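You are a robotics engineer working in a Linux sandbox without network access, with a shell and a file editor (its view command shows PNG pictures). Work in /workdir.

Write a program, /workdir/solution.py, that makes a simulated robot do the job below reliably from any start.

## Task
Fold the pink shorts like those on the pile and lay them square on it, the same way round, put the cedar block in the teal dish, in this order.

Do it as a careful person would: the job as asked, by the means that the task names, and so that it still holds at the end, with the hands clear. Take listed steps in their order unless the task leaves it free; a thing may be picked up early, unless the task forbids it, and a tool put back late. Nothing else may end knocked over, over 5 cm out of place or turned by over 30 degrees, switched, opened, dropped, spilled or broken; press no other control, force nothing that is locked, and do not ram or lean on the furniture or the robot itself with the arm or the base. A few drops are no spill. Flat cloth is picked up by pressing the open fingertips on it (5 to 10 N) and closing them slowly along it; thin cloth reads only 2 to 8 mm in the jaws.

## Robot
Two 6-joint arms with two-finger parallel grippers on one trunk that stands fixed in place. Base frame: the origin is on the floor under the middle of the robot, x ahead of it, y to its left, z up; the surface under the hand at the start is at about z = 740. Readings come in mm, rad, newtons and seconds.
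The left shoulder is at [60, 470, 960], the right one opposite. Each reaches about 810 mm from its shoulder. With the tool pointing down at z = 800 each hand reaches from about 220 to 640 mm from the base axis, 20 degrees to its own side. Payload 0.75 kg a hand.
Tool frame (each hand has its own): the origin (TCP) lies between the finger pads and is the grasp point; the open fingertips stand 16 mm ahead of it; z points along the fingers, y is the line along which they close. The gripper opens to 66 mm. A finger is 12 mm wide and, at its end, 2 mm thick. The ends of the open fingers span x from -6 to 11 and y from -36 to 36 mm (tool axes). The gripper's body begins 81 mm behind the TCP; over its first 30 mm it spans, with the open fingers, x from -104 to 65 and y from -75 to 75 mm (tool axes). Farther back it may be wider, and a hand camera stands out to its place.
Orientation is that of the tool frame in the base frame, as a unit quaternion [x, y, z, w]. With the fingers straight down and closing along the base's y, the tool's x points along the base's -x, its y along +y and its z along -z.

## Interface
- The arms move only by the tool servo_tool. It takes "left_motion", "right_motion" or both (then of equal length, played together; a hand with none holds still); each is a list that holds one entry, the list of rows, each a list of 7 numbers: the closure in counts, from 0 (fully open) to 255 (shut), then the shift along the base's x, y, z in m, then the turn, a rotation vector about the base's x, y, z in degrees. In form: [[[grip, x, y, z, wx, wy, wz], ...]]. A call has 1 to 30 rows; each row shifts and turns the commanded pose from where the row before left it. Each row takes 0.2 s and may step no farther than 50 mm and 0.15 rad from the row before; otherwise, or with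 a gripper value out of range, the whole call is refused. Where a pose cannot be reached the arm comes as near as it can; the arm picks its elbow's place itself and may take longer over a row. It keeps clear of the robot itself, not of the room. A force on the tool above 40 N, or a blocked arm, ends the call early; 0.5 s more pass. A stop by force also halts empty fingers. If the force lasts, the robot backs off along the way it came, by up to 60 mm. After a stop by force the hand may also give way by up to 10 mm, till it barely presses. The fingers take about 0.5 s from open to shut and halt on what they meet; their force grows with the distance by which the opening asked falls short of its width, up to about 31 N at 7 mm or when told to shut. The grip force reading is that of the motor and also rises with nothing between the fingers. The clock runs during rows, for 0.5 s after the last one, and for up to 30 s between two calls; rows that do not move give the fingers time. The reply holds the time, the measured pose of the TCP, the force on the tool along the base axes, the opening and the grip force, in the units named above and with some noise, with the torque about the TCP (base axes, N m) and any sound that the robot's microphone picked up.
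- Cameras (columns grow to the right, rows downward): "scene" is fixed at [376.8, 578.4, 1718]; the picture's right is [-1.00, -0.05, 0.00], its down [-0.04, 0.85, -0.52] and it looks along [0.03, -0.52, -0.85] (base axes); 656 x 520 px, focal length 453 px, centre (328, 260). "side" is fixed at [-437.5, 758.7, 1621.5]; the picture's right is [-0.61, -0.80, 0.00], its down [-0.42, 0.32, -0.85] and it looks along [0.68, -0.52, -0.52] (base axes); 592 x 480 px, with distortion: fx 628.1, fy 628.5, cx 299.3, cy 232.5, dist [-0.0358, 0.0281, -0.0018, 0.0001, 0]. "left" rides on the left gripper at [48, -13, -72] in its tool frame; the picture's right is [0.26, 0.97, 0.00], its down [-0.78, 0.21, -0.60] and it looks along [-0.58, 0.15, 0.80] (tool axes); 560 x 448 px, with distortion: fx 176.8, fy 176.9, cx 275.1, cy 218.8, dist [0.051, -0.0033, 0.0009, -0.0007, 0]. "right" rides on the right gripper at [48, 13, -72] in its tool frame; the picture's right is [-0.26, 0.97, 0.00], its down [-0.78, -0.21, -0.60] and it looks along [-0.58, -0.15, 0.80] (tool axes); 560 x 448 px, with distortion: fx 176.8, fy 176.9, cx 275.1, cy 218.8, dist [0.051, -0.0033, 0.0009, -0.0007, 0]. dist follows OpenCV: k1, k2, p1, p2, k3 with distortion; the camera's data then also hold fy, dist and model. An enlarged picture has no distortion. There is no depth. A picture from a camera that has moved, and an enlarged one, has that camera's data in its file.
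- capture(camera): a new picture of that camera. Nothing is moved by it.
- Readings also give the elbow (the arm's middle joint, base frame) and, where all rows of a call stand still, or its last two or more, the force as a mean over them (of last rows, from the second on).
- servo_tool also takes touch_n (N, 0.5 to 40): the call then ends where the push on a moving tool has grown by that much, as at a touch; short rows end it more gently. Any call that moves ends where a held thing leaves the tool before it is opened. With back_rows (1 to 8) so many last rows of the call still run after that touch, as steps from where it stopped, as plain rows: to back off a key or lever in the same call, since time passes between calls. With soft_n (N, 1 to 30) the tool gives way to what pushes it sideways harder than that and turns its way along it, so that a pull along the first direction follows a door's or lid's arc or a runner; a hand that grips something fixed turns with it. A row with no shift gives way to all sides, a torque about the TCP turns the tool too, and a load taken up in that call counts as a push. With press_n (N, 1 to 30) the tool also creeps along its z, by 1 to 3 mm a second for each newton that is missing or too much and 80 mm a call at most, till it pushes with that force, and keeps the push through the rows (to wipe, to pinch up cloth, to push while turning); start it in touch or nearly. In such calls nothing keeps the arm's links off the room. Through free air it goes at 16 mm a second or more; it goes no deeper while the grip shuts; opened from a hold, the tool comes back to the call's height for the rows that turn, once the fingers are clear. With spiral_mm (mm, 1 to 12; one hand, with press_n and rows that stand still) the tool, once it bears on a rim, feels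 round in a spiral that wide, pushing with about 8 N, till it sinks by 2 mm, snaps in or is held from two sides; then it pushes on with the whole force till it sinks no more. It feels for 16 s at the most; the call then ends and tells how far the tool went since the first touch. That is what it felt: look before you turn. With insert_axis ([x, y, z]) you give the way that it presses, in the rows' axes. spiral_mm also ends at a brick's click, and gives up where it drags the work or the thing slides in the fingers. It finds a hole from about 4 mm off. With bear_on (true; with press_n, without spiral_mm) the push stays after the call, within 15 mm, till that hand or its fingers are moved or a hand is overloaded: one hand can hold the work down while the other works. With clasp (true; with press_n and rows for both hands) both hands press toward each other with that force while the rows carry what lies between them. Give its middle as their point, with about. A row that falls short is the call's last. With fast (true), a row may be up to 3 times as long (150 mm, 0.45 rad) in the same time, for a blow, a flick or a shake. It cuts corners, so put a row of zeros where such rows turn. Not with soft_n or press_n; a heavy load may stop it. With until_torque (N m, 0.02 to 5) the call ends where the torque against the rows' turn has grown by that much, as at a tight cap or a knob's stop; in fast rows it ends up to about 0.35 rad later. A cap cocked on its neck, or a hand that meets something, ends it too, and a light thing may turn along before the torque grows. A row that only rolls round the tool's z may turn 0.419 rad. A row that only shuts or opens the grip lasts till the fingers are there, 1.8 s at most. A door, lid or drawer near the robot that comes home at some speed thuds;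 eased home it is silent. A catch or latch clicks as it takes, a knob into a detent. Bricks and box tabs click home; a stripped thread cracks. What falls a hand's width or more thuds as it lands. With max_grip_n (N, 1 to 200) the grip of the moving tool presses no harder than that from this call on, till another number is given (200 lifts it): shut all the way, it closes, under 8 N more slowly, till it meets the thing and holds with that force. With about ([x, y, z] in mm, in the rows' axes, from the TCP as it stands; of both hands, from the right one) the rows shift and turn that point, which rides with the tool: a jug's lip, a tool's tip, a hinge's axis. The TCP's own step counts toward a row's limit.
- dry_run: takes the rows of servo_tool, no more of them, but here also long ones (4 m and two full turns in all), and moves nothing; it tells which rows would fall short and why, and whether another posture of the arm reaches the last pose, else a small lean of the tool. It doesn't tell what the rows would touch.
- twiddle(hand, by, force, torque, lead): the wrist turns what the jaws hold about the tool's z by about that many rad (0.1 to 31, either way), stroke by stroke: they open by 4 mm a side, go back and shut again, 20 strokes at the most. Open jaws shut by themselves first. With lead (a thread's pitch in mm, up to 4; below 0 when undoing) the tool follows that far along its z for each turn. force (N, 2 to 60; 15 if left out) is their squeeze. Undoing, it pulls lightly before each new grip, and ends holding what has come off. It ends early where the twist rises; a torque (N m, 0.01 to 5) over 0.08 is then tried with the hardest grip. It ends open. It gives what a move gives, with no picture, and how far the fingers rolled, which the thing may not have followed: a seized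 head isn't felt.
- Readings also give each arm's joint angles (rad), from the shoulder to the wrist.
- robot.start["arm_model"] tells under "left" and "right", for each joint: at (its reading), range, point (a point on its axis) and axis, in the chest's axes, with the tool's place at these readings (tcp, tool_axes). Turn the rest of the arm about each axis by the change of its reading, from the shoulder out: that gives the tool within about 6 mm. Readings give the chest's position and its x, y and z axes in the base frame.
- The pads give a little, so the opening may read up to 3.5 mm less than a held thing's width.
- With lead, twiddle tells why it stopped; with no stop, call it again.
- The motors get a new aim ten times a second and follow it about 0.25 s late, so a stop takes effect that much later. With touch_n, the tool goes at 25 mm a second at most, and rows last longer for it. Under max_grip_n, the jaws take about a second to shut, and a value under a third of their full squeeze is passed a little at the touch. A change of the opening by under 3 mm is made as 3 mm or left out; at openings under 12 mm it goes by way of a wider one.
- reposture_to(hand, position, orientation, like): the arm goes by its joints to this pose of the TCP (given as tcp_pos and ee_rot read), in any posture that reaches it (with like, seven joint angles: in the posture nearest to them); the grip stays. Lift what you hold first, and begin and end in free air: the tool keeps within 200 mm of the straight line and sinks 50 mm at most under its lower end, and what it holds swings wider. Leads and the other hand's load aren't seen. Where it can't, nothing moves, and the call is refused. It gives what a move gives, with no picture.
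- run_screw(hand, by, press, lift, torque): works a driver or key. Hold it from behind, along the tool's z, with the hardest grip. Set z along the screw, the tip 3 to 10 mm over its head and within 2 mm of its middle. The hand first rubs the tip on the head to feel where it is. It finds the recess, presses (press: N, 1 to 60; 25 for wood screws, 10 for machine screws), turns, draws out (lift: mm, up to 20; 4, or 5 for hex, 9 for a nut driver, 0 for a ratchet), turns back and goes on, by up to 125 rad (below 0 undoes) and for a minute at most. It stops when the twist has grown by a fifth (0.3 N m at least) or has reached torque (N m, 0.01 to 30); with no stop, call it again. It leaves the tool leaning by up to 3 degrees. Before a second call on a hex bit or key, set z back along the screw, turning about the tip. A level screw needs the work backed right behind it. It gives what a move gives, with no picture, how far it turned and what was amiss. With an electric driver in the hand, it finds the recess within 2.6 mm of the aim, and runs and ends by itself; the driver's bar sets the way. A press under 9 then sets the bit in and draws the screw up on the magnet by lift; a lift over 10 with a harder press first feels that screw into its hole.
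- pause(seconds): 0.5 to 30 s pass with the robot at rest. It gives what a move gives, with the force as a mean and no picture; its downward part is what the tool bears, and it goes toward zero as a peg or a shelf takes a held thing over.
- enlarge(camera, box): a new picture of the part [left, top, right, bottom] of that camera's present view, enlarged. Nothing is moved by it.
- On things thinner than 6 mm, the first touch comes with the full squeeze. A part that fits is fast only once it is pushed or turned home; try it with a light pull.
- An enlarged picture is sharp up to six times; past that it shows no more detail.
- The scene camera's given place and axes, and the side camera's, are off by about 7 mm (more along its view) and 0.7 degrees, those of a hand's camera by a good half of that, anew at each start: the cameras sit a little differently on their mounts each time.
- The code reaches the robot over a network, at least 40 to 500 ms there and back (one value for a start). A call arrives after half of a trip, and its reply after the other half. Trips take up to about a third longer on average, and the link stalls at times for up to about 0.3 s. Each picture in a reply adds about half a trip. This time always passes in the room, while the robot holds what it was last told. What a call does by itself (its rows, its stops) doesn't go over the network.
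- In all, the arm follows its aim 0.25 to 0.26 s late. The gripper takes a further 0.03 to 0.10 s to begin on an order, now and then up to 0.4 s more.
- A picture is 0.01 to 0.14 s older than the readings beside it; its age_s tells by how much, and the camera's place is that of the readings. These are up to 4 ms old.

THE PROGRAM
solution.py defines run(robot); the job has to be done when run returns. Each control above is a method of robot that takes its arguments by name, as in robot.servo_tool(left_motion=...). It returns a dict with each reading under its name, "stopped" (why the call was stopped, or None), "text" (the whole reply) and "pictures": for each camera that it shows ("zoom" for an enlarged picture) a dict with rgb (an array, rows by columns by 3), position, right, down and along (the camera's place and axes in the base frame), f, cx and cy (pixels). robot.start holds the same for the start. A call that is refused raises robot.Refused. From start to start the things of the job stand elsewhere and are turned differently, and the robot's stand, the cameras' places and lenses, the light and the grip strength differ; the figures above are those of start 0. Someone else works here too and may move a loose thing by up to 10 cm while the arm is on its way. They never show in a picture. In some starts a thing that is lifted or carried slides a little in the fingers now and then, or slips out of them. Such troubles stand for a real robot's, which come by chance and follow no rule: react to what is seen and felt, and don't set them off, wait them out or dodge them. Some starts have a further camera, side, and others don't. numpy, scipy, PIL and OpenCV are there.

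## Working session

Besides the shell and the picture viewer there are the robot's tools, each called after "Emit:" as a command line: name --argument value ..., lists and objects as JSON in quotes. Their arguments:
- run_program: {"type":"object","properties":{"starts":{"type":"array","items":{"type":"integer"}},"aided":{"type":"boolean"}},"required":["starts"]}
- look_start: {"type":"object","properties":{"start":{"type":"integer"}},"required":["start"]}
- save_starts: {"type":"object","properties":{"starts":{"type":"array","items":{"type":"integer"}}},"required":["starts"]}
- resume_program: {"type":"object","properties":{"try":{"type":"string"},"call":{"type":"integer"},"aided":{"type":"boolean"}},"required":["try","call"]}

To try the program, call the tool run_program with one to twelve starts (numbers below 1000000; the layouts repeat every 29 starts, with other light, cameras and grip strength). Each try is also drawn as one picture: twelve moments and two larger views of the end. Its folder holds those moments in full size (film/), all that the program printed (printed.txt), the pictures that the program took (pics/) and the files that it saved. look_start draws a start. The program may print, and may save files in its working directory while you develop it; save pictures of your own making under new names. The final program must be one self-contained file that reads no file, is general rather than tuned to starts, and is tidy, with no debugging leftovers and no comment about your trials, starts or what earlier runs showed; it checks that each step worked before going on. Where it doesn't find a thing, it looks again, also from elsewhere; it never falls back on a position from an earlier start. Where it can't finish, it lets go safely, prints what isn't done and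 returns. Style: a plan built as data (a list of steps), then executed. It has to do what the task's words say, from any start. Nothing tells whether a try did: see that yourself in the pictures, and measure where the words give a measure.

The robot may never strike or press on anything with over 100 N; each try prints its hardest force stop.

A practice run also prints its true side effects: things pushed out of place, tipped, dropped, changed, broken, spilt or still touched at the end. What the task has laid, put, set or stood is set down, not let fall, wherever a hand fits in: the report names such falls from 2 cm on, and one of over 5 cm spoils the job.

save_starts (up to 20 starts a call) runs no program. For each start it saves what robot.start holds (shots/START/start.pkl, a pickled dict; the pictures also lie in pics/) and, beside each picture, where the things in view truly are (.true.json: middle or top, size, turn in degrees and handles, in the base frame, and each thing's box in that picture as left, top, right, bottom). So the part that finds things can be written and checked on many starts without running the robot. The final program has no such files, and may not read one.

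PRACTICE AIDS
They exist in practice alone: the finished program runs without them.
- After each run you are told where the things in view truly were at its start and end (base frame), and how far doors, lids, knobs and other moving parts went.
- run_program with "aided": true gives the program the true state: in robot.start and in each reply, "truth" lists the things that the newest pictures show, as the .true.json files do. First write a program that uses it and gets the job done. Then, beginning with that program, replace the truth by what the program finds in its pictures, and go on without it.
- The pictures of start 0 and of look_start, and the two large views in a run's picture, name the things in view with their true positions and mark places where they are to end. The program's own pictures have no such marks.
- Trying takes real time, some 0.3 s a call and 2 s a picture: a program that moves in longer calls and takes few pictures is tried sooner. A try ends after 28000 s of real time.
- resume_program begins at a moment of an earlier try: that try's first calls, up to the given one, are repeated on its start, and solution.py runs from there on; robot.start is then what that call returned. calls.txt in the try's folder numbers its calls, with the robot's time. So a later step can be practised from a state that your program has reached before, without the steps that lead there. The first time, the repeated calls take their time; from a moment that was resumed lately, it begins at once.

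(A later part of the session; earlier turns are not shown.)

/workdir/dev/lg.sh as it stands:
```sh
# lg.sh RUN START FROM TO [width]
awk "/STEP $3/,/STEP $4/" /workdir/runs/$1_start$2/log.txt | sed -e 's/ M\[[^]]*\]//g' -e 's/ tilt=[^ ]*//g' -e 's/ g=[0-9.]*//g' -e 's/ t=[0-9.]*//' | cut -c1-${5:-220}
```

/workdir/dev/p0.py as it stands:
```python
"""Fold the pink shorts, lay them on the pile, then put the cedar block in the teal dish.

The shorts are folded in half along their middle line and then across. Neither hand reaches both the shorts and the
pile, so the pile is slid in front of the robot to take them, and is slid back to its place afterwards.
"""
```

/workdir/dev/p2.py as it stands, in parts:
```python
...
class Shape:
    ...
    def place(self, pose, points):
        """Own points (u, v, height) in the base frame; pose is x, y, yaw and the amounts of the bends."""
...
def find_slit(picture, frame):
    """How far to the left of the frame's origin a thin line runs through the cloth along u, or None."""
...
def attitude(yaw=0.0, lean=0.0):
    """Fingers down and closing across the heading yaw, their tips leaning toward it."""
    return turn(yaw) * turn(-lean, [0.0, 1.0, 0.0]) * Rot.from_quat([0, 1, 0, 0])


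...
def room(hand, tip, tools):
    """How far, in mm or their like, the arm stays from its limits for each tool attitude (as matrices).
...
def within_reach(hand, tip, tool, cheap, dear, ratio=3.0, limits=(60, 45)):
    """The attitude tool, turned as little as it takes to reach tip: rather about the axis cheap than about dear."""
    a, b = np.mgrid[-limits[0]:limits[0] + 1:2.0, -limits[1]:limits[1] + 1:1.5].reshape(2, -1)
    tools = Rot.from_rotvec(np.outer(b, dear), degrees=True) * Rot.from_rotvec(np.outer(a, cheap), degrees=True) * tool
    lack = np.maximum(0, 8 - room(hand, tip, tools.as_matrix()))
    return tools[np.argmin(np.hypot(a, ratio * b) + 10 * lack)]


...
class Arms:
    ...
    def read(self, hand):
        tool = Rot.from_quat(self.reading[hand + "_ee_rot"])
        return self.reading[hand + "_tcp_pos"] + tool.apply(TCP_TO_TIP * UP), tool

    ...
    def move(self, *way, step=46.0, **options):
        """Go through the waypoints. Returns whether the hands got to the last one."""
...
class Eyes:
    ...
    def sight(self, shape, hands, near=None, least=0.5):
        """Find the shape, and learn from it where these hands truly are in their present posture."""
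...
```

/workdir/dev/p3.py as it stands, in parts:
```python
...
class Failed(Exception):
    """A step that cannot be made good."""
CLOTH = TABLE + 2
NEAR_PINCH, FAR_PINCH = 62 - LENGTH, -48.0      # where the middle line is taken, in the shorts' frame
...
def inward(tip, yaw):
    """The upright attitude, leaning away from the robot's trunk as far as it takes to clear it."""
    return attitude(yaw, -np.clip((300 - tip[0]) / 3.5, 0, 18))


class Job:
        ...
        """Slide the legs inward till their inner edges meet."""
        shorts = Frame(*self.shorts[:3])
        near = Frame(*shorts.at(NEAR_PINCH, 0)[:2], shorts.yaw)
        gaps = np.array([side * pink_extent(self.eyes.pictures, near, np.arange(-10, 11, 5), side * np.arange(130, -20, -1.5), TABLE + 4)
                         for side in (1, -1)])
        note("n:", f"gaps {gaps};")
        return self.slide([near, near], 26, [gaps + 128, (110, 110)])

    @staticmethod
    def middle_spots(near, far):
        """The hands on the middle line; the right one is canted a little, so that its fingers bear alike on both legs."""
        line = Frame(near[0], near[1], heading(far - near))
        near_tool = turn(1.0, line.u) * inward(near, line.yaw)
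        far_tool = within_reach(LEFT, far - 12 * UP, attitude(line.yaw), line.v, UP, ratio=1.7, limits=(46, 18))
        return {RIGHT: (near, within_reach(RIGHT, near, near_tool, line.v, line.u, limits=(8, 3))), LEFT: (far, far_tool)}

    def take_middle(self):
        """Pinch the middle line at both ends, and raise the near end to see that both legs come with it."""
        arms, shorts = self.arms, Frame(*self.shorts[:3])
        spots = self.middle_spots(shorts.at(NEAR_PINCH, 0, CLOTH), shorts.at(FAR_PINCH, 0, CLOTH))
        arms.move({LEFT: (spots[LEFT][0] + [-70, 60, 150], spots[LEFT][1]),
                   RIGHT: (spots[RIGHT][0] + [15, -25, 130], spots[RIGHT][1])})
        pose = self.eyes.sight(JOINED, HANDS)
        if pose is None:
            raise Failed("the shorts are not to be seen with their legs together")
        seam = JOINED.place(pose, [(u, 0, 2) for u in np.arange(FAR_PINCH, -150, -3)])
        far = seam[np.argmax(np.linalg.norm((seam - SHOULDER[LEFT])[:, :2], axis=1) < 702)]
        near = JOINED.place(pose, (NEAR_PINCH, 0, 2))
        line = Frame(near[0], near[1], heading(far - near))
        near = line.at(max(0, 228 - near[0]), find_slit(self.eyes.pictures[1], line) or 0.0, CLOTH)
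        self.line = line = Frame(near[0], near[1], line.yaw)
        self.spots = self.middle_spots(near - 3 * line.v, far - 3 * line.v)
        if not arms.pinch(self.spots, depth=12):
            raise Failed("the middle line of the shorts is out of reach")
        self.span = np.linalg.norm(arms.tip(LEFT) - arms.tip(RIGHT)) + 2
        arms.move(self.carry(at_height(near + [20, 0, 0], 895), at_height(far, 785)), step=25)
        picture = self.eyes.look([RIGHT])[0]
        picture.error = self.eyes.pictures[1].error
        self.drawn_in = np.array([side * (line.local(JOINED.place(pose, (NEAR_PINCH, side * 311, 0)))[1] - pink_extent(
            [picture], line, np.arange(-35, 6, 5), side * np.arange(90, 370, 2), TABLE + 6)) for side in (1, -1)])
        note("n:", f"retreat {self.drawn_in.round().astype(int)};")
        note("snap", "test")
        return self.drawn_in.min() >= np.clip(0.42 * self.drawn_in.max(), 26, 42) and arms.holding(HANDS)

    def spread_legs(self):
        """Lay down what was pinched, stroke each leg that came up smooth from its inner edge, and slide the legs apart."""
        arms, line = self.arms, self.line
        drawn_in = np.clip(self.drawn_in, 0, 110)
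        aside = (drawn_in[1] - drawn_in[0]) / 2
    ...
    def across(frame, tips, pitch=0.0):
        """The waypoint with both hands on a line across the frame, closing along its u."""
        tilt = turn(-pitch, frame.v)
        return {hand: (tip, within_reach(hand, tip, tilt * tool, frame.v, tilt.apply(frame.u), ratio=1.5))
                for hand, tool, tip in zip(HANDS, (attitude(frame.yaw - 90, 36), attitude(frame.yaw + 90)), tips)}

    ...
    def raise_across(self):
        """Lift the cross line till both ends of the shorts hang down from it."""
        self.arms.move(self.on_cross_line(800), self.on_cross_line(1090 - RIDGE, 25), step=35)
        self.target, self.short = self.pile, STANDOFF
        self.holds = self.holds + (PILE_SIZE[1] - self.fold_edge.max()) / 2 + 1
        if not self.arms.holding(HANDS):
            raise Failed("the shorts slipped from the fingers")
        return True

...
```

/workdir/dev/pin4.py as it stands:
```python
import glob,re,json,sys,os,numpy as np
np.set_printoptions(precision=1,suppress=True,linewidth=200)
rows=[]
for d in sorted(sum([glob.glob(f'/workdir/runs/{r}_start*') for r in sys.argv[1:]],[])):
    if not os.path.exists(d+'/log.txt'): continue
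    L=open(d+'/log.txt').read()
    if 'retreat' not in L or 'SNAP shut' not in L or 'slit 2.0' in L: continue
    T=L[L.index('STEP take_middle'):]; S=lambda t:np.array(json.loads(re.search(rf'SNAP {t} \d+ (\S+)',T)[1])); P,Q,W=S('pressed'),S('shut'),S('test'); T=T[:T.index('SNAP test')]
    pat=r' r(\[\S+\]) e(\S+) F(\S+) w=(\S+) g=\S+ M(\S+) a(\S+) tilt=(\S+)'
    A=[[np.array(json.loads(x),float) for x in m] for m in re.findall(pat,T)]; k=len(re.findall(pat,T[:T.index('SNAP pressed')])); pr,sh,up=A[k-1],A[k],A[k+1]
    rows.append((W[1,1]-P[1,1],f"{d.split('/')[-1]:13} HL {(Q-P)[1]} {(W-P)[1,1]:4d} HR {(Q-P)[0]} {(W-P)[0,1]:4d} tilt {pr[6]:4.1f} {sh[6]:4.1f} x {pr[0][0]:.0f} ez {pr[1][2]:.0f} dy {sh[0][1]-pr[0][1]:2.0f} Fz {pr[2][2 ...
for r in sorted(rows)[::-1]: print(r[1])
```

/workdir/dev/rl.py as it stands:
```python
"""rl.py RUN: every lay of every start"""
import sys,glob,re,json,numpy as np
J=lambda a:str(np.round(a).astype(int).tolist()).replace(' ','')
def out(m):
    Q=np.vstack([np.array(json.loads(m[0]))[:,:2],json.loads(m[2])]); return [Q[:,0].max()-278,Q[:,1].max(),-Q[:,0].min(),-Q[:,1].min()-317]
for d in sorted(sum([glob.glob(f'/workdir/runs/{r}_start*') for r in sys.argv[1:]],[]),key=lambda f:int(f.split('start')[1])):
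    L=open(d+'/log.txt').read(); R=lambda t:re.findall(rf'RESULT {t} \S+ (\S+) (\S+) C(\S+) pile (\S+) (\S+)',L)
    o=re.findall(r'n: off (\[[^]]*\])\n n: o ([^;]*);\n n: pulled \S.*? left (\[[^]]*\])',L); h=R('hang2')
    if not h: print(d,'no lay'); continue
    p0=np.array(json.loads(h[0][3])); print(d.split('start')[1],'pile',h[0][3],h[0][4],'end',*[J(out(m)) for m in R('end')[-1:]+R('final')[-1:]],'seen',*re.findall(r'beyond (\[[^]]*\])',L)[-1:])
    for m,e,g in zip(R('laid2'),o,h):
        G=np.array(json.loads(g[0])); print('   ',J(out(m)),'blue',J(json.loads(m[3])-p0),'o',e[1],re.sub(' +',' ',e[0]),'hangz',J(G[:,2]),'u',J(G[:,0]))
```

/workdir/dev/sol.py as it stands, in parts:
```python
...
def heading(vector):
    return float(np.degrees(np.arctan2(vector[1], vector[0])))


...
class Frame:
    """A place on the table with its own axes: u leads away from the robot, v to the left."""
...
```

```bash
cd /workdir && grep -h " slit" runs/03[5-9]*/log.txt runs/040*/log.txt | awk '{print $2,$3}' | sort -n | head -12; grep -h " slit" runs/03[5-9]*/log.txt runs/040*/log.txt | wc -l; grep -h "FIND JOINED" runs/03[5-9]*/log.txt runs/040*/log.txt | awk '{print $4,$5}' | sort -k2 -n | head; python3 dev/pin4.py 036 037 038 039 040 2>&1 | tail -80
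```

```text
2.0 999.0
18.2 -16.0
27.5 -14.0
40.3 -34.0
45.9 2.0
47.5 3.0
47.7 1.0
48.1 -3.0
49.2 -2.0
49.2 5.0
49.3 3.0
50.6 1.0
65
0.8 0.49
0.68 0.52
0.71 0.52
0.77 0.53
0.77 0.54
0.79 0.55
0.81 0.59
0.83 0.59
0.82 0.6
0.84 0.61
040_start241  HL [14 10  0]   10 HR [ 4 23  7]  104 tilt  1.2  2.3 x 258 ez 13 dy  3 Fz 18 Mx -1.13 w 8.1 3.1
039_start6    HL [12  1  6]    1 HR [-10  36  11]  119 tilt  0.7  1.2 x 305 ez 13 dy  2 Fz 16 Mx -0.22 w 6.5 3.1
039_start203  HL [17  0 11]  -82 HR [ 1 32 10]   75 tilt  2.4  3.4 x 247 ez 18 dy  3 Fz 23 Mx -1.13 w 3.4 3.4
038_start87   HL [13 -3 10]  -93 HR [-4 35 10]   89 tilt  2.3  3.6 x 241 ez 17 dy  5 Fz 21 Mx -1.12 w 6.6 4.2
037_start145  HL [13 -4 13]  -93 HR [ 0 37  7]   97 tilt  2.5  3.6 x 242 ez 17 dy  4 Fz 23 Mx -1.27 w 4.0 4.0
036_start21   HL [11 -2  8]  -93 HR [ 3 22 13]   82 tilt  0.4  1.2 x 251 ez 14 dy  4 Fz 18 Mx  0.11 w 7.3 3.4
040_start232  HL [13 -5 12]  -94 HR [-3 33  5]  115 tilt  2.3  3.1 x 253 ez 15 dy  5 Fz 20 Mx -1.04 w 4.3 4.3
037_start108  HL [12 -9 13]  -94 HR [-2 32  9]   86 tilt  0.4  1.4 x 230 ez 14 dy  4 Fz 19 Mx -0.82 w 4.4 4.4
036_start3    HL [13 -3 10]  -94 HR [-12  42  14]  124 tilt  2.8  3.4 x 245 ez 12 dy  3 Fz 15 Mx -0.78 w 3.5 3.5
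036_start80   HL [16  2  5]  -95 HR [-3 37 12]  117 tilt  1.3  2.2 x 242 ez 13 dy  3 Fz 18 Mx -0.83 w 4.3 4.3
037_start100  HL [12 -4 10]  -96 HR [-5 28 10]   94 tilt  0.7  1.9 x 246 ez 13 dy  4 Fz 19 Mx -0.67 w 4.1 3.7
040_start255  HL [13  0 10]  -98 HR [-6 33 10]   97 tilt  1.1  2.0 x 246 ez 13 dy  3 Fz 18 Mx -0.98 w 3.8 3.8
037_start78   HL [13 -7 10]  -98 HR [ 1 24  9]   88 tilt  0.9  1.7 x 252 ez 12 dy  3 Fz 17 Mx -0.40 w 3.7 3.6
037_start63   HL [14 -2  9]  -98 HR [ 0 35 14]  115 tilt  1.0  1.5 x 253 ez 13 dy  2 Fz 15 Mx -0.42 w 4.2 4.2
036_start89   HL [ 11 -15  11] -101 HR [-10  31  11]   88 tilt -0.9 -0.5 x 237 ez 16 dy  4 Fz 21 Mx  0.00 w 4.1 4.0
040_start245  HL [13 -1  9] -102 HR [-1 31 11]   92 tilt  0.6  1.9 x 254 ez 13 dy  4 Fz 19 Mx -0.62 w 4.2 4.2
038_start2    HL [13 -8 13] -102 HR [-6 30  8]   77 tilt  1.5  2.8 x 248 ez 17 dy  6 Fz 22 Mx -1.07 w 3.5 3.5
036_start34   HL [13 -8 12] -102 HR [-5 37  9]  103 tilt  2.0  3.1 x 245 ez 13 dy  5 Fz 18 Mx -0.85 w 4.2 4.2
036_start114  HL [13 -7 12] -104 HR [-7 27 13]   72 tilt  0.1  0.7 x 245 ez 14 dy  5 Fz 18 Mx  0.20 w 3.4 3.4
037_start142  HL [ 15 -11  14] -105 HR [-6 29  1]  105 tilt  1.5  2.0 x 308 ez 16 dy  1 Fz 19 Mx -1.00 w 5.2 5.1
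036_start93   HL [ 8 -5  7] -105 HR [ 1 20 14]   92 tilt -1.4 -0.9 x 294 ez 11 dy  3 Fz 14 Mx  0.15 w 3.4 3.4
038_start161  HL [14 -7 13] -106 HR [-1 32 13]  102 tilt  1.6  2.4 x 252 ez 13 dy  2 Fz 16 Mx -0.57 w 4.3 4.3
038_start92   HL [14 -4 12] -107 HR [ 0 33 13]   92 tilt  1.0  1.7 x 244 ez 13 dy  4 Fz 17 Mx -0.55 w 4.2 4.2
038_start44   HL [ 9 -8 12] -107 HR [-14  36  12]  116 tilt  0.4  0.6 x 284 ez 13 dy  2 Fz 17 Mx -0.26 w 4.0 4.0
036_start40   HL [13 -5 11] -107 HR [-11  35  10]  113 tilt  1.1  2.2 x 250 ez 13 dy  3 Fz 18 Mx -0.88 w 4.1 3.8
036_start16   HL [12 -3 11] -107 HR [-4 35 10]   95 tilt  0.1  0.9 x 251 ez 13 dy  4 Fz 17 Mx -0.15 w 6.0 3.6
037_start58   HL [ 12 -10  11] -108 HR [-6 34  8]   90 tilt  0.8  1.5 x 243 ez 16 dy  4 Fz 18 Mx -0.82 w 3.9 3.9
037_start132  HL [ 13 -10  11] -108 HR [-9 33  7]  101 tilt  1.2  2.8 x 239 ez 13 dy  7 Fz 19 Mx -0.93 w 4.1 4.0
040_start252  HL [11 -6 12] -109 HR [ 1 17  8]   84 tilt  0.7  1.5 x 262 ez 13 dy  3 Fz 18 Mx -0.69 w 3.5 3.5
040_start258  HL [ 13 -13  14] -110 HR [-14  37   2]  113 tilt  1.6  2.3 x 307 ez 15 dy  3 Fz 19 Mx -1.09 w 6.3 5.5
040_start251  HL [10 -7 15] -110 HR [-10  26  11]   79 tilt  1.6  2.4 x 297 ez 15 dy  5 Fz 19 Mx -0.81 w 5.4 4.6
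038_start12   HL [ 12 -13  14] -111 HR [-9 32  5]  103 tilt  1.7  2.7 x 265 ez 17 dy  3 Fz 22 Mx -1.13 w 3.9 3.9
039_start14   HL [ 12 -11  12] -112 HR [-1 29 10]  101 tilt  0.4  0.8 x 252 ez 13 dy  3 Fz 19 Mx -0.51 w 4.1 3.8
038_start14   HL [11 -8 11] -112 HR [-1 31 11]  105 tilt  0.3  0.8 x 252 ez 13 dy  3 Fz 17 Mx -0.44 w 3.8 3.8
040_start257  HL [ 12 -12  12] -114 HR [-1 31 10]   95 tilt  1.5  2.5 x 250 ez 13 dy  3 Fz 18 Mx -0.71 w 4.5 4.2
038_start6    HL [11  0  6] -114 HR [-9 36 10]  116 tilt  0.6  1.2 x 309 ez 13 dy  3 Fz 16 Mx -0.26 w 7.0 4.8
040_start249  HL [  9 -18  16] -115 HR [-2 24  7]  108 tilt  1.7  1.9 x 301 ez 14 dy  3 Fz 18 Mx -0.71 w 4.0 4.0
040_start238  HL [ 12 -15  14] -115 HR [-4 32 10]  115 tilt  2.0  2.5 x 301 ez 15 dy  3 Fz 16 Mx -0.70 w 4.2 4.0
039_start200  HL [ 13 -23  13] -115 HR [-2 21 11]  101 tilt  2.0  2.4 x 297 ez 16 dy  2 Fz 20 Mx -0.98 w 4.1 4.1
036_start10   HL [  8 -15  14] -115 HR [-6 30  4]  107 tilt  0.8  1.4 x 289 ez 13 dy  4 Fz 16 Mx -0.63 w 4.2 3.9
039_start55   HL [ 13 -13  14] -116 HR [-3 19  7]   89 tilt  1.8  2.7 x 304 ez 16 dy  4 Fz 19 Mx -1.00 w 3.6 3.6
039_start223  HL [13 -9 12] -116 HR [-6 36 11]  134 tilt  0.8  1.8 x 265 ez 13 dy  4 Fz 16 Mx -0.57 w 4.3 4.1
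037_start74   HL [ 13 -10  13] -116 HR [-6 35 11]  118 tilt  0.2  1.0 x 262 ez 13 dy  3 Fz 18 Mx -0.41 w 3.8 3.8
039_start9    HL [ 12 -15  14] -117 HR [-4 29  6]  103 tilt  0.8  2.0 x 259 ez 13 dy  4 Fz 20 Mx -1.03 w 4.0 4.0
038_start55   HL [ 12 -12  14] -117 HR [-1 17  8]   82 tilt  1.7  2.5 x 302 ez 16 dy  5 Fz 19 Mx -0.94 w 5.0 4.6
036_start83   HL [13 -8  8] -118 HR [ 5 23 14]   79 tilt  0.1  0.5 x 247 ez 12 dy  4 Fz 15 Mx  0.13 w 3.4 3.4
040_start247  HL [  9 -12  13] -119 HR [-16  34  13]  106 tilt  0.3  0.8 x 299 ez 13 dy  3 Fz 18 Mx -0.46 w 4.0 4.0
040_start233  HL [ 14 -11  14] -119 HR [-7 32  2]  112 tilt  1.2  2.1 x 258 ez 15 dy  4 Fz 22 Mx -1.06 w 4.0 4.0
038_start129  HL [  8 -12  12] -120 HR [-6 35  9]   93 tilt  0.5  1.7 x 252 ez 13 dy  4 Fz 17 Mx -0.64 w 3.9 3.9
037_start131  HL [  8 -12  13] -120 HR [-7 25 12]  102 tilt  0.1  0.9 x 298 ez 13 dy  4 Fz 17 Mx -0.02 w 9.0 3.2
037_start106  HL [  8 -16  15] -120 HR [ 2 14  3]   70 tilt  1.6  2.9 x 297 ez 16 dy  4 Fz 22 Mx -1.08 w 4.9 4.4
039_start129  HL [  6 -14  12] -122 HR [-8 35  6]  106 tilt  0.6  1.9 x 254 ez 13 dy  5 Fz 18 Mx -0.69 w 3.9 3.9
039_start229  HL [ 12 -16  14] -123 HR [-3 33  5]  108 tilt  1.6  2.8 x 304 ez 15 dy  6 Fz 19 Mx -0.87 w 4.3 4.3
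039_start218  HL [  9 -18  14] -125 HR [-15  35   7]  102 tilt  1.3  2.3 x 278 ez 13 dy  3 Fz 19 Mx -0.94 w 5.5 4.7
036_start49   HL [ 11 -15  12] -125 HR [-4 34  9]  118 tilt  0.7  1.6 x 258 ez 12 dy  4 Fz 16 Mx -0.19 w 3.9 3.8
039_start216  HL [ 12 -14  13] -128 HR [-6 35  6]  107 tilt  1.0  1.8 x 262 ez 13 dy  5 Fz 19 Mx -0.52 w 4.2 4.2
038_start9    HL [ 12 -18  14] -129 HR [-2 26  9]  123 tilt  1.4  2.0 x 256 ez 13 dy  3 Fz 16 Mx -1.01 w 4.2 4.2
037_start136  HL [ 12 -13  12] -131 HR [-2 32 10]  105 tilt  1.0  1.8 x 253 ez 12 dy  4 Fz 16 Mx -0.33 w 6.1 4.1
038_start165  HL [11 -9  1] -136 HR [ 2 30 12]  115 tilt  1.1  1.9 x 259 ez 12 dy  4 Fz 17 Mx -0.36 w 6.5 6.1
```

```bash
cd /workdir && for r in 037 038 039 040; do python3 dev/rl.py $r 2>&1 | grep -A1 " pile " | grep -o " o [-0-9]* [-0-9]* [-0-9.]*" | awk '{printf "%s/%s ", $3,$4}'; echo; done; grep -l "slit 2.0" runs/03[5-9]*/log.txt runs/040*/log.txt; grep -H "slit" runs/03[5-9]*/log.txt runs/040*/log.txt | awk '$3<41'; cat dev/pin4.py; ls dev
```

```text
10/1.6 0/-0.6 -5/-2.1 -0/-0.1 -1/0.8 -6/-1.3 -4/-1.6 -8/-1.6 -5/-1.2 -2/-0.8 -9/-2.7 0/-0.3 
-4/-1.7 -17/-5.3 -3/0.2 -12/-1.6 -20/-1.6 -36/-0.8 -1/-0.9 11/0.1 -2/-0.3 -10/1.9 -7/-2.4 -9/-1.4 
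-2/-0.4 -16/-1.1 -25/0.1 4/-1.0 -10/-0.6 0/-1.7 12/-0.3 -6/-0.0 -13/-1.7 -5/-0.4 -5/-2.2 
-10/1.0 -4/2.5 -28/-0.5 -5/1.2 -25/-1.1 -13/1.4 1/-0.3 -6/2.4 -1/0.3 -18/1.2 -13/-0.8 
runs/039_start44/log.txt
runs/037_start100/log.txt: slit 40.3 -34.0
runs/039_start44/log.txt: slit 2.0 999.0
runs/039_start44/log.txt: slit 18.2 -16.0
runs/039_start6/log.txt: slit 27.5 -14.0
import glob,re,json,sys,os,numpy as np
np.set_printoptions(precision=1,suppress=True,linewidth=200)
rows=[]
for d in sorted(sum([glob.glob(f'/workdir/runs/{r}_start*') for r in sys.argv[1:]],[])):
    if not os.path.exists(d+'/log.txt'): continue
    L=open(d+'/log.txt').read()
    if 'retreat' not in L or 'SNAP shut' not in L or 'slit 2.0' in L: continue
    T=L[L.index('STEP take_middle'):]; S=lambda t:np.array(json.loads(re.search(rf'SNAP {t} \d+ (\S+)',T)[1])); P,Q,W=S('pressed'),S('shut'),S('test'); T=T[:T.index('SNAP test')]
    pat=r' r(\[\S+\]) e(\S+) F(\S+) w=(\S+) g=\S+ M(\S+) a(\S+) tilt=(\S+)'
    A=[[np.array(json.loads(x),float) for x in m] for m in re.findall(pat,T)]; k=len(re.findall(pat,T[:T.index('SNAP pressed')])); pr,sh,up=A[k-1],A[k],A[k+1]
    rows.append((W[1,1]-P[1,1],f"{d.split('/')[-1]:13} HL {(Q-P)[1]} {(W-P)[1,1]:4d} HR {(Q-P)[0]} {(W-P)[0,1]:4d} tilt {pr[6]:4.1f} {sh[6]:4.1f} x {pr[0][0]:.0f} ez {pr[1][2]:.0f} dy {sh[0][1]-pr[0][1]:2.0f} Fz {pr[2][2]:.0f} Mx {pr[4][0]:5.2f} w {sh[3]} {up[3]}"))
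for r in sorted(rows)[::-1]: print(r[1])
__pycache__
bd.py
built
cal.py
cal28.pkl
cal3.pkl
cal40.pkl
cal7.pkl
calrun.py
e1.py
edge.py
exp008.py
exp012.py
exp013.py
fin.sh
final.py
fitj.py
fitv.py
foldgeo.py
geo.py
halve.pkl
halve2.py
halvefit.py
harness.py
harness_039.py
hfit.py
hs.py
hv.py
iron.py
jf.pkl
jf.py
jf2.py
kin.pkl
kin1.py
kin2.py
kin3.py
kin4.py
kin5.py
le.py
leg.pkl
leg2.py
legtest.py
lg.sh
lib.py
lj.py
lj2.py
lm.py
m0.png
m1.png
m2.png
m3.png
mk.sh
mkx.sh
mock.py
mock_039.py
mont.py
mv.py
p0.py
p1.py
p1_026.py
p2.py
p2_021.py
p2_023.py
p2_025.py
p2_026.py
p2_032.py
p2_033.py
p2_037.py
p2_038.py
p2_039.py
p3.py
p3_019.py
p3_021.py
p3_023.py
p3_025.py
p3_026.py
p3_032.py
p3_033.py
p3_037.py
p3_038.py
p3_039.py
pin.py
pin2.py
pin3.py
pin4.py
po.py
po2.py
po3.py
post.pkl
post.py
ps.py
pv.py
pv3.py
pz.py
refit.pkl
refit.py
refsum.py
refv.py
res.py
rl.py
rt.py
s2.sh
s3.sh
slit.py
sol.py
sol026.py
sq.py
stat.py
sum.py
t1.py
t2.py
t3.py
t4.py
tab.py
tv.py
v.png
v1.png
vis.py
wd.npy
wd.py
wd2.py
wd3.py
wd4.py
wd5.py
```

```bash
cd /workdir && bash dev/lg.sh 040 241 join_legs END 260 | head -80
```

```text
STEP join_legs W=101
 n: gaps [26.5 29.5];
21 slide:659 l[249,192,861] e[0,2,9] F[1,-2,6] w=66.0 a[-0.5,-0.4,0.3] r[281,-124,854] e[-4,-5,2] F[-7,-8,0] w=66.0 a[-0.4,-0.0,-0.1] 
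22 press:482 l[250,192,762] e[1,2,7] F[1,-3,5] w=66.0 a[-0.4,-0.4,0.4] r[284,-121,761] e[-1,-2,5] F[1,4,4] w=66.0 a[0.2,-0.3,-0.2] 
23 press:486 l[250,192,742] e[1,2,8] F[2,-1,9] w=66.0 a[-0.5,-0.6,0.7] r[284,-121,742] e[-2,-3,7] F[-2,-5,12] w=66.0 a[0.3,-0.2,-0.3] 
24 press:491 l[250,192,742] e[2,3,12] F[-2,4,23] w=66.0 a[-0.7,-0.3,1.0] r[285,-121,741] e[-2,-3,11] F[-5,-8,19] w=66.0 a[0.3,-0.2,-0.6] 
25 slide:663 l[258,151,742] e[4,6,12] F[-6,14,24] w=66.0 a[-0.6,-0.1,1.9] r[288,-78,741] e[7,-7,11] F[-5,-12,16] w=66.0 a[0.5,-0.4,-1.7] 
26 slide:664 l[257,153,772] e[-7,8,-7] F[-1,1,-7] w=66.0 a[0.7,0.7,-0.2] r[284,-79,769] e[-7,-9,-12] F[-1,-1,-7] w=66.0 a[-1.2,0.9,0.0] 
STEP take_middle W=146
27 take_middle:703 l[535,140,888] e[-4,3,-4] F[-7,7,3] w=66.0 a[0.2,0.7,-0.4] r[255,6,870] e[-1,-3,-2] F[-9,-17,-1] w=66.0 a[-0.1,-0.3,-0.3] 
 FIND JOINED [673.4,78.5,6.0,44.2,13.6,-1.3,-4.6]  0.88 0.75 l[-0.2,-0.4,0.4,2.0,-1.8,-3.7]off[5,10,-5] r[-0.0,-0.7,0.8,-5.8,-1.0,6.7]off[-4,-9,-1]
 slit 75.3 0.0
32 press:482 l[617,75,754] e[-9,4,-8] F[-14,13,5] w=66.0 a[0.4,1.1,-0.7] r[257,28,758] e[-1,-3,3] F[2,4,5] w=66.0 a[0.2,-0.3,-0.4] 
33 press:486 l[630,66,746] e[-3,-1,9] F[-12,11,14] w=66.0 a[-0.3,-0.4,-1.1] r[257,30,742] e[-2,-4,10] F[-5,-14,16] w=66.0 a[-0.0,-0.2,-0.9] 
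34 press:491 l[632,66,746] e[-1,-1,13] F[-13,11,16] w=66.0 a[-0.3,-0.7,-1.2] r[258,31,742] e[-1,-3,13] F[-3,-10,18] w=66.0 a[0.3,-0.3,-1.2] 
 SNAP pressed 36 [[199,-235,742],[145,291,743],[639,272,745],[676,-121,749]] [666,74,744] 756.0
37 pinch:505 l[634,67,747] e[1,0,13] F[-8,8,12] w=4.6 a[-0.8,-1.0,-0.9] r[261,34,741] e[2,0,13] F[1,0,14] w=8.1 a[1.4,-0.4,-0.9] 
 SNAP shut 39 [[203,-212,749],[159,301,743],[650,243,745],[681,-97,749]] [662,73,760] 777.0
40 take_middle:718 l[627,77,760] e[-8,2,-23] F[17,-17,-9] w=4.6 a[0.7,1.6,-0.8] r[278,26,874] e[0,-8,-21] F[0,0,-8] w=3.1 a[-2.0,0.7,-0.5] 
 n: retreat [-1 69];
 SNAP test 45 [[175,-131,755],[159,301,743],[650,243,745],[660,-89,751]] [655,82,771] 890.0
46 spread_legs:733 l[629,72,747] e[3,1,13] F[-11,11,15] w=4.6 a[-0.4,-0.4,-0.7] 
47 spread_legs:734 l[626,63,747] e[0,-7,13] F[-5,3,11] w=65.8 a[-0.8,-1.1,-1.8] 
48 spread_legs:735 l[342,419,1020] e[2,-1,0] F[8,-2,1] w=66.0 a[-0.6,0.4,-0.0] 
49 spread_legs:737 r[255,59,746] e[1,-6,4] F[-6,-16,12] w=3.1 a[-0.1,0.1,-0.4] 
50 spread_legs:738 r[252,67,748] e[-3,1,6] F[6,15,9] w=65.6 a[1.2,-0.2,-0.4] 
51 spread_legs:739 r[251,57,831] e[-4,-9,-21] F[0,1,-7] w=66.0 a[-1.8,0.8,-0.1] 
52 slide:659 l[264,94,853] e[-3,7,2] F[-5,10,0] w=66.0 a[0.6,0.1,-0.2] r[287,-121,846] e[-3,-1,-6] F[8,11,-3] w=66.0 a[-0.4,0.5,-0.2] 
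53 press:482 l[266,91,762] e[-1,3,7] F[3,-2,4] w=66.0 a[-0.1,-0.4,0.5] r[288,-123,758] e[-2,-4,3] F[2,2,3] w=66.0 a[0.6,-0.4,-0.3] 
54 press:486 l[265,88,743] e[-2,3,9] F[-4,7,13] w=65.6 a[-0.4,-0.4,-0.1] r[288,-122,741] e[-3,-6,6] F[-4,-8,11] w=65.8 a[0.5,-0.2,-0.1] 
55 press:491 l[266,86,743] e[-2,1,12] F[-4,8,18] w=65.3 a[-0.9,-0.5,-0.2] r[289,-121,740] e[-2,-4,9] F[-6,-9,17] w=65.6 a[0.9,-0.3,0.1] 
56 slide:663 l[266,86,743] e[-1,1,12] F[-3,6,17] w=65.6 a[-1.0,-0.4,-0.3] r[293,-185,741] e[-7,20,10] F[5,17,9] w=64.7 a[2.2,-0.8,0.7] 
57 slide:664 l[270,94,769] e[-8,9,-11] F[-2,0,-7] w=66.0 a[1.1,0.8,-0.2] r[303,-211,775] e[-7,-6,-6] F[-2,-1,-7] w=66.0 a[-0.3,1.1,-0.2] 
58 slide:659 l[269,162,848] e[-1,1,-4] F[8,-10,-4] w=66.0 a[-0.1,0.4,0.2] r[295,-92,853] e[-2,-4,0] F[-8,-11,0] w=66.0 a[0.3,0.2,-0.1] 
59 press:482 l[271,162,760] e[1,1,5] F[1,-2,4] w=66.0 a[-0.4,-0.3,0.3] r[297,-90,758] e[0,-3,3] F[2,3,5] w=66.0 a[0.4,-0.2,-0.6] 
60 press:486 l[272,162,742] e[2,2,8] F[0,0,12] w=66.0 a[-0.6,-0.6,0.6] r[296,-90,741] e[-2,-5,7] F[-5,-10,14] w=66.0 a[0.0,-0.1,-0.6] 
61 press:491 l[272,162,741] e[2,2,11] F[1,3,21] w=66.0 a[-0.7,-0.7,0.8] r[296,-89,741] e[-1,-4,10] F[-5,-9,18] w=66.0 a[0.1,-0.2,-0.6] 
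62 slide:663 l[248,206,743] e[6,-9,13] F[8,-11,17] w=65.1 a[-2.2,-1.6,0.7] r[284,-147,742] e[2,8,11] F[5,8,9] w=65.3 a[1.9,-1.2,-0.3] 
63 slide:664 l[245,222,776] e[-8,7,-4] F[-2,0,-8] w=66.0 a[0.6,0.7,-0.0] r[285,-161,774] e[-7,-7,-8] F[-1,0,-7] w=66.0 a[-0.7,1.1,0.1] 
 SNAP spread 64 [[164,-226,742],[135,337,741],[621,260,745],[641,-130,749]] [633,62,747] 768.0
65 overlook:618 l[327,209,1058] e[-3,-1,-2] F[-4,4,-6] w=66.0 a[-0.0,0.9,0.3] r[329,-210,1053] e[-1,0,-7] F[0,0,-6] w=66.0 a[-0.5,1.0,0.2] 
 FIND SHORTS [631.6,61.1,3.9]  0.8 0.58 l[-0.0,0.3,-0.7,-0.3,2.6,5.1]off[-3,3,10] r[-0.1,-0.5,-0.3,0.4,-2.8,1.8]off[1,-8,-4]
 n: gaps [28. 31.];
70 slide:659 l[232,190,859] e[2,0,7] F[1,-1,4] w=66.0 a[-0.6,-0.6,0.5] r[253,-127,857] e[2,-3,5] F[1,1,4] w=66.0 a[0.1,-0.4,-0.3] 
71 press:482 l[232,191,764] e[2,1,8] F[2,-1,4] w=66.0 a[-0.4,-0.5,0.5] r[252,-128,762] e[0,-3,6] F[2,2,3] w=66.0 a[0.2,-0.3,-0.4] 
72 press:486 l[229,191,743] e[0,2,8] F[1,0,7] w=66.0 a[-0.5,-0.4,0.2] r[250,-128,742] e[-2,-7,7] F[-4,-8,11] w=66.0 a[-0.1,0.0,-0.7] 
73 press:491 l[230,190,742] e[1,2,13] F[0,4,25] w=66.0 a[-0.5,-0.3,0.8] r[250,-128,741] e[-1,-6,12] F[-4,-8,21] w=66.0 a[-0.0,0.0,-0.9] 
74 slide:663 l[235,149,742] e[4,6,13] F[-5,14,27] w=66.0 a[-0.2,-0.3,2.2] r[253,-81,741] e[5,-8,12] F[-4,-13,19] w=66.0 a[0.1,-0.4,-1.7] 
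75 slide:664 l[235,150,773] e[-6,8,-6] F[0,1,-8] w=66.0 a[0.8,1.0,-0.0] r[251,-81,770] e[-7,-9,-10] F[-1,-1,-7] w=66.0 a[-1.0,0.6,-0.2] 
76 take_middle:703 l[509,123,889] e[-5,5,-3] F[-8,9,1] w=66.0 a[0.0,1.1,-0.2] r[228,3,871] e[-2,-4,-1] F[-8,-15,0] w=66.0 a[-0.5,-0.3,-0.3] 
 FIND JOINED [639.9,64.4,4.4,44.4,11.3,-4.5,0.6]  0.8 0.49 l[-0.3,0.1,0.3,-0.7,-0.6,-1.7]off[2,10,-2] r[-0.3,-0.5,0.1,0.4,-0.4,3.8]off[2,-7,-4]
PRINT Could not take the shorts by their middle line: the shorts are not to be seen with their legs together.
 SNAP failed 82 [[163,-177,741],[121,283,735],[614,260,745],[641,-131,749]] [633,63,746] 776.0
83 clear_hands:1159 l[509,122,891] e[-4,4,-12] F[-5,5,-4] w=66.0 a[0.4,1.2,-0.5] r[228,5,892] e[-1,-3,-9] F[-4,-7,-4] w=66.0 a[-1.2,0.2,-0.0] 
84 travel:458 l[343,419,1022] e[3,-1,2] F[10,-2,2] w=66.0 a[-0.4,-0.0,0.4] r[340,-417,1021] e[0,3,1] F[4,1,-4] w=66.0 a[0.7,0.8,-0.4] 
STEP return_pile W=611
STEP return_dish W=611
 SNAP final 85 [[163,-177,741],[121,283,735],[614,260,745],[641,-131,749]] [633,63,746] 776.0
 RESULT final HR,HL,WL,WR,S [[1,177,-31],[8,639,-37],[495,564,-27],[481,173,-23],[494,366,-26]] 4.0 C[[495,564],[8,639],[2,174],[481,173]] pile [335,-496] 6.0
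86 clear_hands:1159 l[342,420,1022] e[2,0,2] F[10,-3,3] w=66.0 a[-0.4,0.2,0.3] r[340,-418,1021] e[0,2,1] F[4,2,-2] w=66.0 a[0.6,0.8,-0.3] 
87 travel:458 l[341,420,1022] e[1,0,2] F[9,-4,2] w=66.0 a[-0.4,0.2,0.3] r[340,-418,1021] e[0,2,1] F[4,1,-2] w=66.0 a[0.6,0.8,-0.3] 
PRINT Not done: take the shorts by their middle line; fold the shorts in half; find the halved shorts; slide the pile within reach of both hands; find the cross line of the shorts; take the shorts by their cross line; fold the shorts across; lay the shorts squ
```

```bash
cd /workdir && for f in dev/p3_02[3-6].py dev/p3_03?.py; do echo $f; grep -n "near_tool =" $f; grep -n "middle_spots(near" $f | tail -1; done; python3 dev/pin4.py 027 028 029 030 031 032 033 034 035 2>&1 | tail -80
```

```text
dev/p3_023.py
85:        near_tool = turn(T["tilt"], line.u) * inward(near, line.yaw)
110:        self.spots = self.middle_spots(near + (T["bias"] + T.pop("spoil", 0)) * line.v, far - 3 * line.v)
dev/p3_025.py
85:        near_tool = turn(T["tilt"], line.u) * inward(near, line.yaw)
110:        self.spots = self.middle_spots(near + (T["bias"] + T.pop("spoil", 0)) * line.v, far - 3 * line.v)
dev/p3_026.py
93:        near_tool = turn(2.5, line.u) * inward(near, line.yaw)
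118:        self.spots = self.middle_spots(near - (3 - T.pop("spoil", 0)) * line.v, far - 3 * line.v)
dev/p3_032.py
96:        near_tool = turn(2.5, line.u) * inward(near, line.yaw)
121:        self.spots = self.middle_spots(near - (3 - T.pop("spoil", 0)) * line.v, far - 3 * line.v)
dev/p3_033.py
96:        near_tool = turn(2.5, line.u) * inward(near, line.yaw)
121:        self.spots = self.middle_spots(near - 3 * line.v, far - 3 * line.v)
dev/p3_037.py
96:        near_tool = turn(1.0, line.u) * inward(near, line.yaw)
115:        self.spots = self.middle_spots(near - 3 * line.v, far - 3 * line.v)
dev/p3_038.py
105:        near_tool = turn(1.0, line.u) * inward(near, line.yaw)
124:        self.spots = self.middle_spots(near - 3 * line.v, far - 3 * line.v)
dev/p3_039.py
106:        near_tool = turn(1.0, line.u) * inward(near, line.yaw)
125:        self.spots = self.middle_spots(near - 3 * line.v, far - 3 * line.v)
033_start62   HL [16 15  1]   15 HR [-2 33 12]  145 tilt  3.0  4.0 x 286 ez 15 dy  2 Fz 17 Mx -0.87 w 3.8 3.8
033_start39   HL [ 9 11  1]   11 HR [-11  32   2]  161 tilt  3.1  3.3 x 307 ez 15 dy  1 Fz 20 Mx -0.97 w 3.4 3.4
032_start10   HL [13 11  2]   11 HR [-8 28  2]  155 tilt  2.8  3.3 x 291 ez 14 dy  3 Fz 18 Mx -0.93 w 4.2 3.9
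027_start21   HL [15 -1 10]  -44 HR [-6 37  6]   59 tilt  1.5  2.8 x 248 ez 14 dy  4 Fz 19 Mx -1.04 w 3.9 3.9
027_start99   HL [16 -8 14]  -50 HR [-5 36 12]   53 tilt  2.8  4.2 x 243 ez 18 dy  6 Fz 23 Mx -1.10 w 4.3 3.9
027_start3    HL [14 -3 10]  -50 HR [-8 38 13]   61 tilt  2.9  3.5 x 243 ez 14 dy  2 Fz 15 Mx -0.83 w 5.3 5.1
027_start80   HL [13 -2  8]  -53 HR [-1 35 10]   47 tilt  1.6  2.6 x 241 ez 13 dy  2 Fz 18 Mx -0.92 w 3.6 3.6
027_start60   HL [  9 -10  13]  -53 HR [-10  34   6]   49 tilt  1.4  2.6 x 247 ez 17 dy  5 Fz 23 Mx -1.17 w 4.4 4.4
027_start93   HL [11 -6 13]  -54 HR [-8 37 11]   61 tilt  1.8  2.7 x 294 ez 13 dy  3 Fz 18 Mx -0.85 w 4.0 3.9
027_start89   HL [15 -7 13]  -59 HR [-15  39   2]   62 tilt  1.3  2.6 x 241 ez 17 dy  4 Fz 23 Mx -1.16 w 4.0 4.0
027_start83   HL [13 -8 13]  -60 HR [-1 25  7]   50 tilt  2.7  3.8 x 246 ez 12 dy  4 Fz 18 Mx -0.70 w 9.4 4.1
027_start96   HL [ 12 -10  13]  -63 HR [ 0 14  3]   40 tilt  3.0  3.8 x 256 ez 13 dy  3 Fz 18 Mx -1.04 w 5.3 4.6
027_start71   HL [13 -9 13]  -64 HR [-4 30 11]   56 tilt  2.1  3.4 x 253 ez 13 dy  4 Fz 19 Mx -0.90 w 3.5 3.5
027_start19   HL [ 12 -23  14]  -71 HR [-2 20  3]   40 tilt  3.3  4.2 x 299 ez 17 dy  3 Fz 21 Mx -1.05 w 4.2 4.0
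027_start73   HL [  8 -16  14]  -74 HR [-11  33   8]   57 tilt  1.6  2.3 x 298 ez 13 dy  3 Fz 19 Mx -0.93 w 4.0 4.0
033_start34   HL [14  0  8]  -91 HR [-2 37 11]   92 tilt  3.4  4.8 x 241 ez 13 dy  4 Fz 18 Mx -0.92 w 4.1 4.1
033_start29   HL [ 12 -10  12]  -93 HR [-2 36 10]   86 tilt  2.4  4.1 x 240 ez 17 dy  7 Fz 24 Mx -1.25 w 4.3 4.3
032_start21   HL [13 -3 12]  -93 HR [-5 38  8]  105 tilt  1.5  2.7 x 248 ez 14 dy  4 Fz 20 Mx -0.74 w 4.2 4.2
032_start117  HL [  8 -16  13]  -94 HR [11  8  1]   52 tilt  3.2  4.6 x 242 ez 21 dy  6 Fz 27 Mx -1.30 w 7.6 6.4
035_start21   HL [15 -4 12]  -96 HR [-3 36  7]  110 tilt  1.8  2.9 x 257 ez 14 dy  5 Fz 20 Mx -0.77 w 3.9 3.9
033_start16   HL [16 -1 12] -101 HR [-6 38 10]  113 tilt  1.1  2.3 x 251 ez 13 dy  6 Fz 19 Mx -1.05 w 4.3 4.3
033_start40   HL [14 -3 11] -102 HR [-10  34  11]  114 tilt  2.6  3.8 x 250 ez 13 dy  4 Fz 17 Mx -0.90 w 8.4 4.1
033_start11   HL [14 -7 12] -105 HR [ 0 19  3]   86 tilt  2.9  3.8 x 255 ez 14 dy  3 Fz 17 Mx -0.93 w 6.6 6.4
032_start93   HL [13 -4 13] -105 HR [-7 37 10]  123 tilt  1.8  2.4 x 296 ez 13 dy  2 Fz 18 Mx -0.78 w 4.2 4.2
032_start114  HL [14 -5 12] -106 HR [-9 38 10]   76 tilt  2.9  4.1 x 248 ez 15 dy  5 Fz 20 Mx -0.79 w 3.6 3.4
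032_start111  HL [ 13 -12  13] -107 HR [-1 34  8]  102 tilt  3.1  3.9 x 300 ez 16 dy  3 Fz 20 Mx -1.06 w 5.0 5.0
032_start83   HL [14 -6 12] -108 HR [-3 30  8]  100 tilt  2.8  3.8 x 246 ez 12 dy  4 Fz 17 Mx -0.76 w 4.7 4.1
032_start104  HL [  5 -14  11] -109 HR [-22  35   2]  103 tilt  1.4  2.4 x 294 ez 13 dy  5 Fz 20 Mx -1.00 w 4.2 4.2
032_start101  HL [15 -7 13] -110 HR [-3 28  8]  111 tilt  1.1  1.9 x 258 ez 11 dy  3 Fz 17 Mx -0.89 w 9.2 4.0
033_start42   HL [13 -6 12] -112 HR [-1 29  9]  118 tilt  2.4  3.1 x 268 ez 13 dy  3 Fz 19 Mx -0.77 w 8.5 5.6
032_start96   HL [ 13 -13  13] -114 HR [-5 24  1]   99 tilt  2.6  3.6 x 256 ez 13 dy  4 Fz 17 Mx -1.07 w 7.6 7.4
032_start107  HL [ 14 -10  13] -117 HR [-2 24  5]   98 tilt  2.0  3.0 x 262 ez 13 dy  4 Fz 19 Mx -0.92 w 5.4 4.9
035_start10   HL [  9 -15  15] -118 HR [-3 29  5]   99 tilt  2.7  3.5 x 292 ez 14 dy  5 Fz 18 Mx -0.86 w 4.2 4.2
033_start45   HL [ 11 -13  13] -127 HR [-3 31  9]  109 tilt  1.2  1.9 x 249 ez 13 dy  3 Fz 15 Mx -0.83 w 3.8 3.8
035_start49   HL [ 12 -13  13] -129 HR [-3 37 12]  111 tilt  1.9  3.3 x 259 ez 12 dy  5 Fz 20 Mx -0.98 w 4.0 4.0
033_start38   HL [ 12 -17  13] -129 HR [-2 20  1]  118 tilt  2.9  3.7 x 258 ez 15 dy  3 Fz 16 Mx -1.01 w 12.8 8.1
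032_start36   HL [14  6  7] -131 HR [-5 39 13]   62 tilt  3.1  4.1 x 286 ez 14 dy  3 Fz 18 Mx -0.68 w 3.9 3.5
033_start65   HL [16  9  8] -157 HR [-4 28  4]   25 tilt  3.2  4.3 x 313 ez 13 dy  3 Fz 20 Mx -0.87 w 2.9 2.9
```

```bash
cd /workdir/dev && for i in 1 2 3; do cp p$i.py p${i}_040.py; done && python3 - <<'P'
s=open('p3.py').read()
a=s.index("    @staticmethod\n    def middle_spots"); b=s.index("        self.spots = self.middle_spots(near - 3")
s=s[:a]+'''    @staticmethod
    def middle_spots(near, far):
        """The hands on the middle line, their fingers closing across it."""
        line = Frame(near[0], near[1], heading(far - near))
        near_tool = within_reach(RIGHT, near, inward(near, line.yaw), line.v, line.u, limits=(8, 3))
        far_tool = within_reach(LEFT, far - 12 * UP, attitude(line.yaw), line.v, UP, ratio=1.7, limits=(46, 18))
        return {RIGHT: (near, near_tool), LEFT: (far, far_tool)}

    def see_middle(self):
        """Look from close by; returns the pose of the shorts and two places: on the slit between the legs, and on the seam."""
        shorts = Frame(*self.shorts[:3])
        spots = self.middle_spots(shorts.at(NEAR_PINCH, 0, CLOTH), shorts.at(FAR_PINCH, 0, CLOTH))
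        for views_left, aside in ((1, [15, -25, 130]), (0, [35, 10, 150])):
            self.arms.move({LEFT: (spots[LEFT][0] + [-70, 60, 150], spots[LEFT][1]),
                            RIGHT: (spots[RIGHT][0] + aside, spots[RIGHT][1])})
            pose = self.eyes.sight(JOINED, HANDS, least=0.35)
            if pose is None:
                continue
            seam = JOINED.place(pose, [(u, 0, 2) for u in np.arange(FAR_PINCH, -150, -3)])
            far = seam[np.argmax(np.linalg.norm((seam - SHOULDER[LEFT])[:, :2], axis=1) < 702)]
            near = JOINED.place(pose, (NEAR_PINCH, 0, 2))
            line = Frame(near[0], near[1], heading(far - near))
            slit = find_slit(self.eyes.pictures[1], line)
            if slit is not None or not views_left:
                return pose, line.at(max(0, 228 - near[0]), slit or 0.0, CLOTH), far
        raise Failed("the shorts are not to be seen with their legs together")

    def take_middle(self):
        """Pinch the middle line at both ends, and raise the near end to see that both legs come with it."""
        arms = self.arms
        pose, near, far = self.see_middle()
        self.line = line = Frame(near[0], near[1], heading(far - near))
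'''+s[b:]
s=s.replace("self.fold_edge.max()) / 2 + 1\n","self.fold_edge.max()) / 2 + 7\n")
open('p3.py','w').write(s)
open('p0.py','w').write('''"""Fold the pink shorts, lay them on the pile, then put the cedar block in the teal dish.

The shorts are folded in half along their middle line and then across. Neither hand reaches both the shorts and the
pile, so the pile is slid in front of the robot to take them; the dish is slid aside if the shorts need its room.
Both are slid back to their places afterwards.
"""
''')
P
diff p3_040.py p3.py; python3 mock.py 0 1 2 2>&1 | tail -12
```

```text
125c125
<         """The hands on the middle line; the right one is canted a little, so that its fingers bear alike on both legs."""
---
>         """The hands on the middle line, their fingers closing across it."""
127c127
<         near_tool = turn(1.0, line.u) * inward(near, line.yaw)
---
>         near_tool = within_reach(RIGHT, near, inward(near, line.yaw), line.v, line.u, limits=(8, 3))
129c129,148
<         return {RIGHT: (near, within_reach(RIGHT, near, near_tool, line.v, line.u, limits=(8, 3))), LEFT: (far, far_tool)}
---
>         return {RIGHT: (near, near_tool), LEFT: (far, far_tool)}
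> 
>     def see_middle(self):
>         """Look from close by; returns the pose of the shorts and two places: on the slit between the legs, and on the seam."""
>         shorts = Frame(*self.shorts[:3])
>         spots = self.middle_spots(shorts.at(NEAR_PINCH, 0, CLOTH), shorts.at(FAR_PINCH, 0, CLOTH))
>         for views_left, aside in ((1, [15, -25, 130]), (0, [35, 10, 150])):
>             self.arms.move({LEFT: (spots[LEFT][0] + [-70, 60, 150], spots[LEFT][1]),
>                             RIGHT: (spots[RIGHT][0] + aside, spots[RIGHT][1])})
>             pose = self.eyes.sight(JOINED, HANDS, least=0.35)
>             if pose is None:
>                 continue
>             seam = JOINED.place(pose, [(u, 0, 2) for u in np.arange(FAR_PINCH, -150, -3)])
>             far = seam[np.argmax(np.linalg.norm((seam - SHOULDER[LEFT])[:, :2], axis=1) < 702)]
>             near = JOINED.place(pose, (NEAR_PINCH, 0, 2))
>             line = Frame(near[0], near[1], heading(far - near))
>             slit = find_slit(self.eyes.pictures[1], line)
>             if slit is not None or not views_left:
>                 return pose, line.at(max(0, 228 - near[0]), slit or 0.0, CLOTH), far
>         raise Failed("the shorts are not to be seen with their legs together")
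133,145c152,154
<         arms, shorts = self.arms, Frame(*self.shorts[:3])
<         spots = self.middle_spots(shorts.at(NEAR_PINCH, 0, CLOTH), shorts.at(FAR_PINCH, 0, CLOTH))
<         arms.move({LEFT: (spots[LEFT][0] + [-70, 60, 150], spots[LEFT][1]),
<                    RIGHT: (spots[RIGHT][0] + [15, -25, 130], spots[RIGHT][1])})
<         pose = self.eyes.sight(JOINED, HANDS)
<         if pose is None:
<             raise Failed("the shorts are not to be seen with their legs together")
<         seam = JOINED.place(pose, [(u, 0, 2) for u in np.arange(FAR_PINCH, -150, -3)])
<         far = seam[np.argmax(np.linalg.norm((seam - SHOULDER[LEFT])[:, :2], axis=1) < 702)]
<         near = JOINED.place(pose, (NEAR_PINCH, 0, 2))
<         line = Frame(near[0], near[1], heading(far - near))
<         near = line.at(max(0, 228 - near[0]), find_slit(self.eyes.pictures[1], line) or 0.0, CLOTH)
<         self.line = line = Frame(near[0], near[1], line.yaw)
---
>         arms = self.arms
>         pose, near, far = self.see_middle()
>         self.line = line = Frame(near[0], near[1], heading(far - near))
358c367
<         self.holds = self.holds + (PILE_SIZE[1] - self.fold_edge.max()) / 2 + 1
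---
>         self.holds = self.holds + (PILE_SIZE[1] - self.fold_edge.max()) / 2 + 7
start 0 time 192
start 1 time 247
start 2 time 221
```

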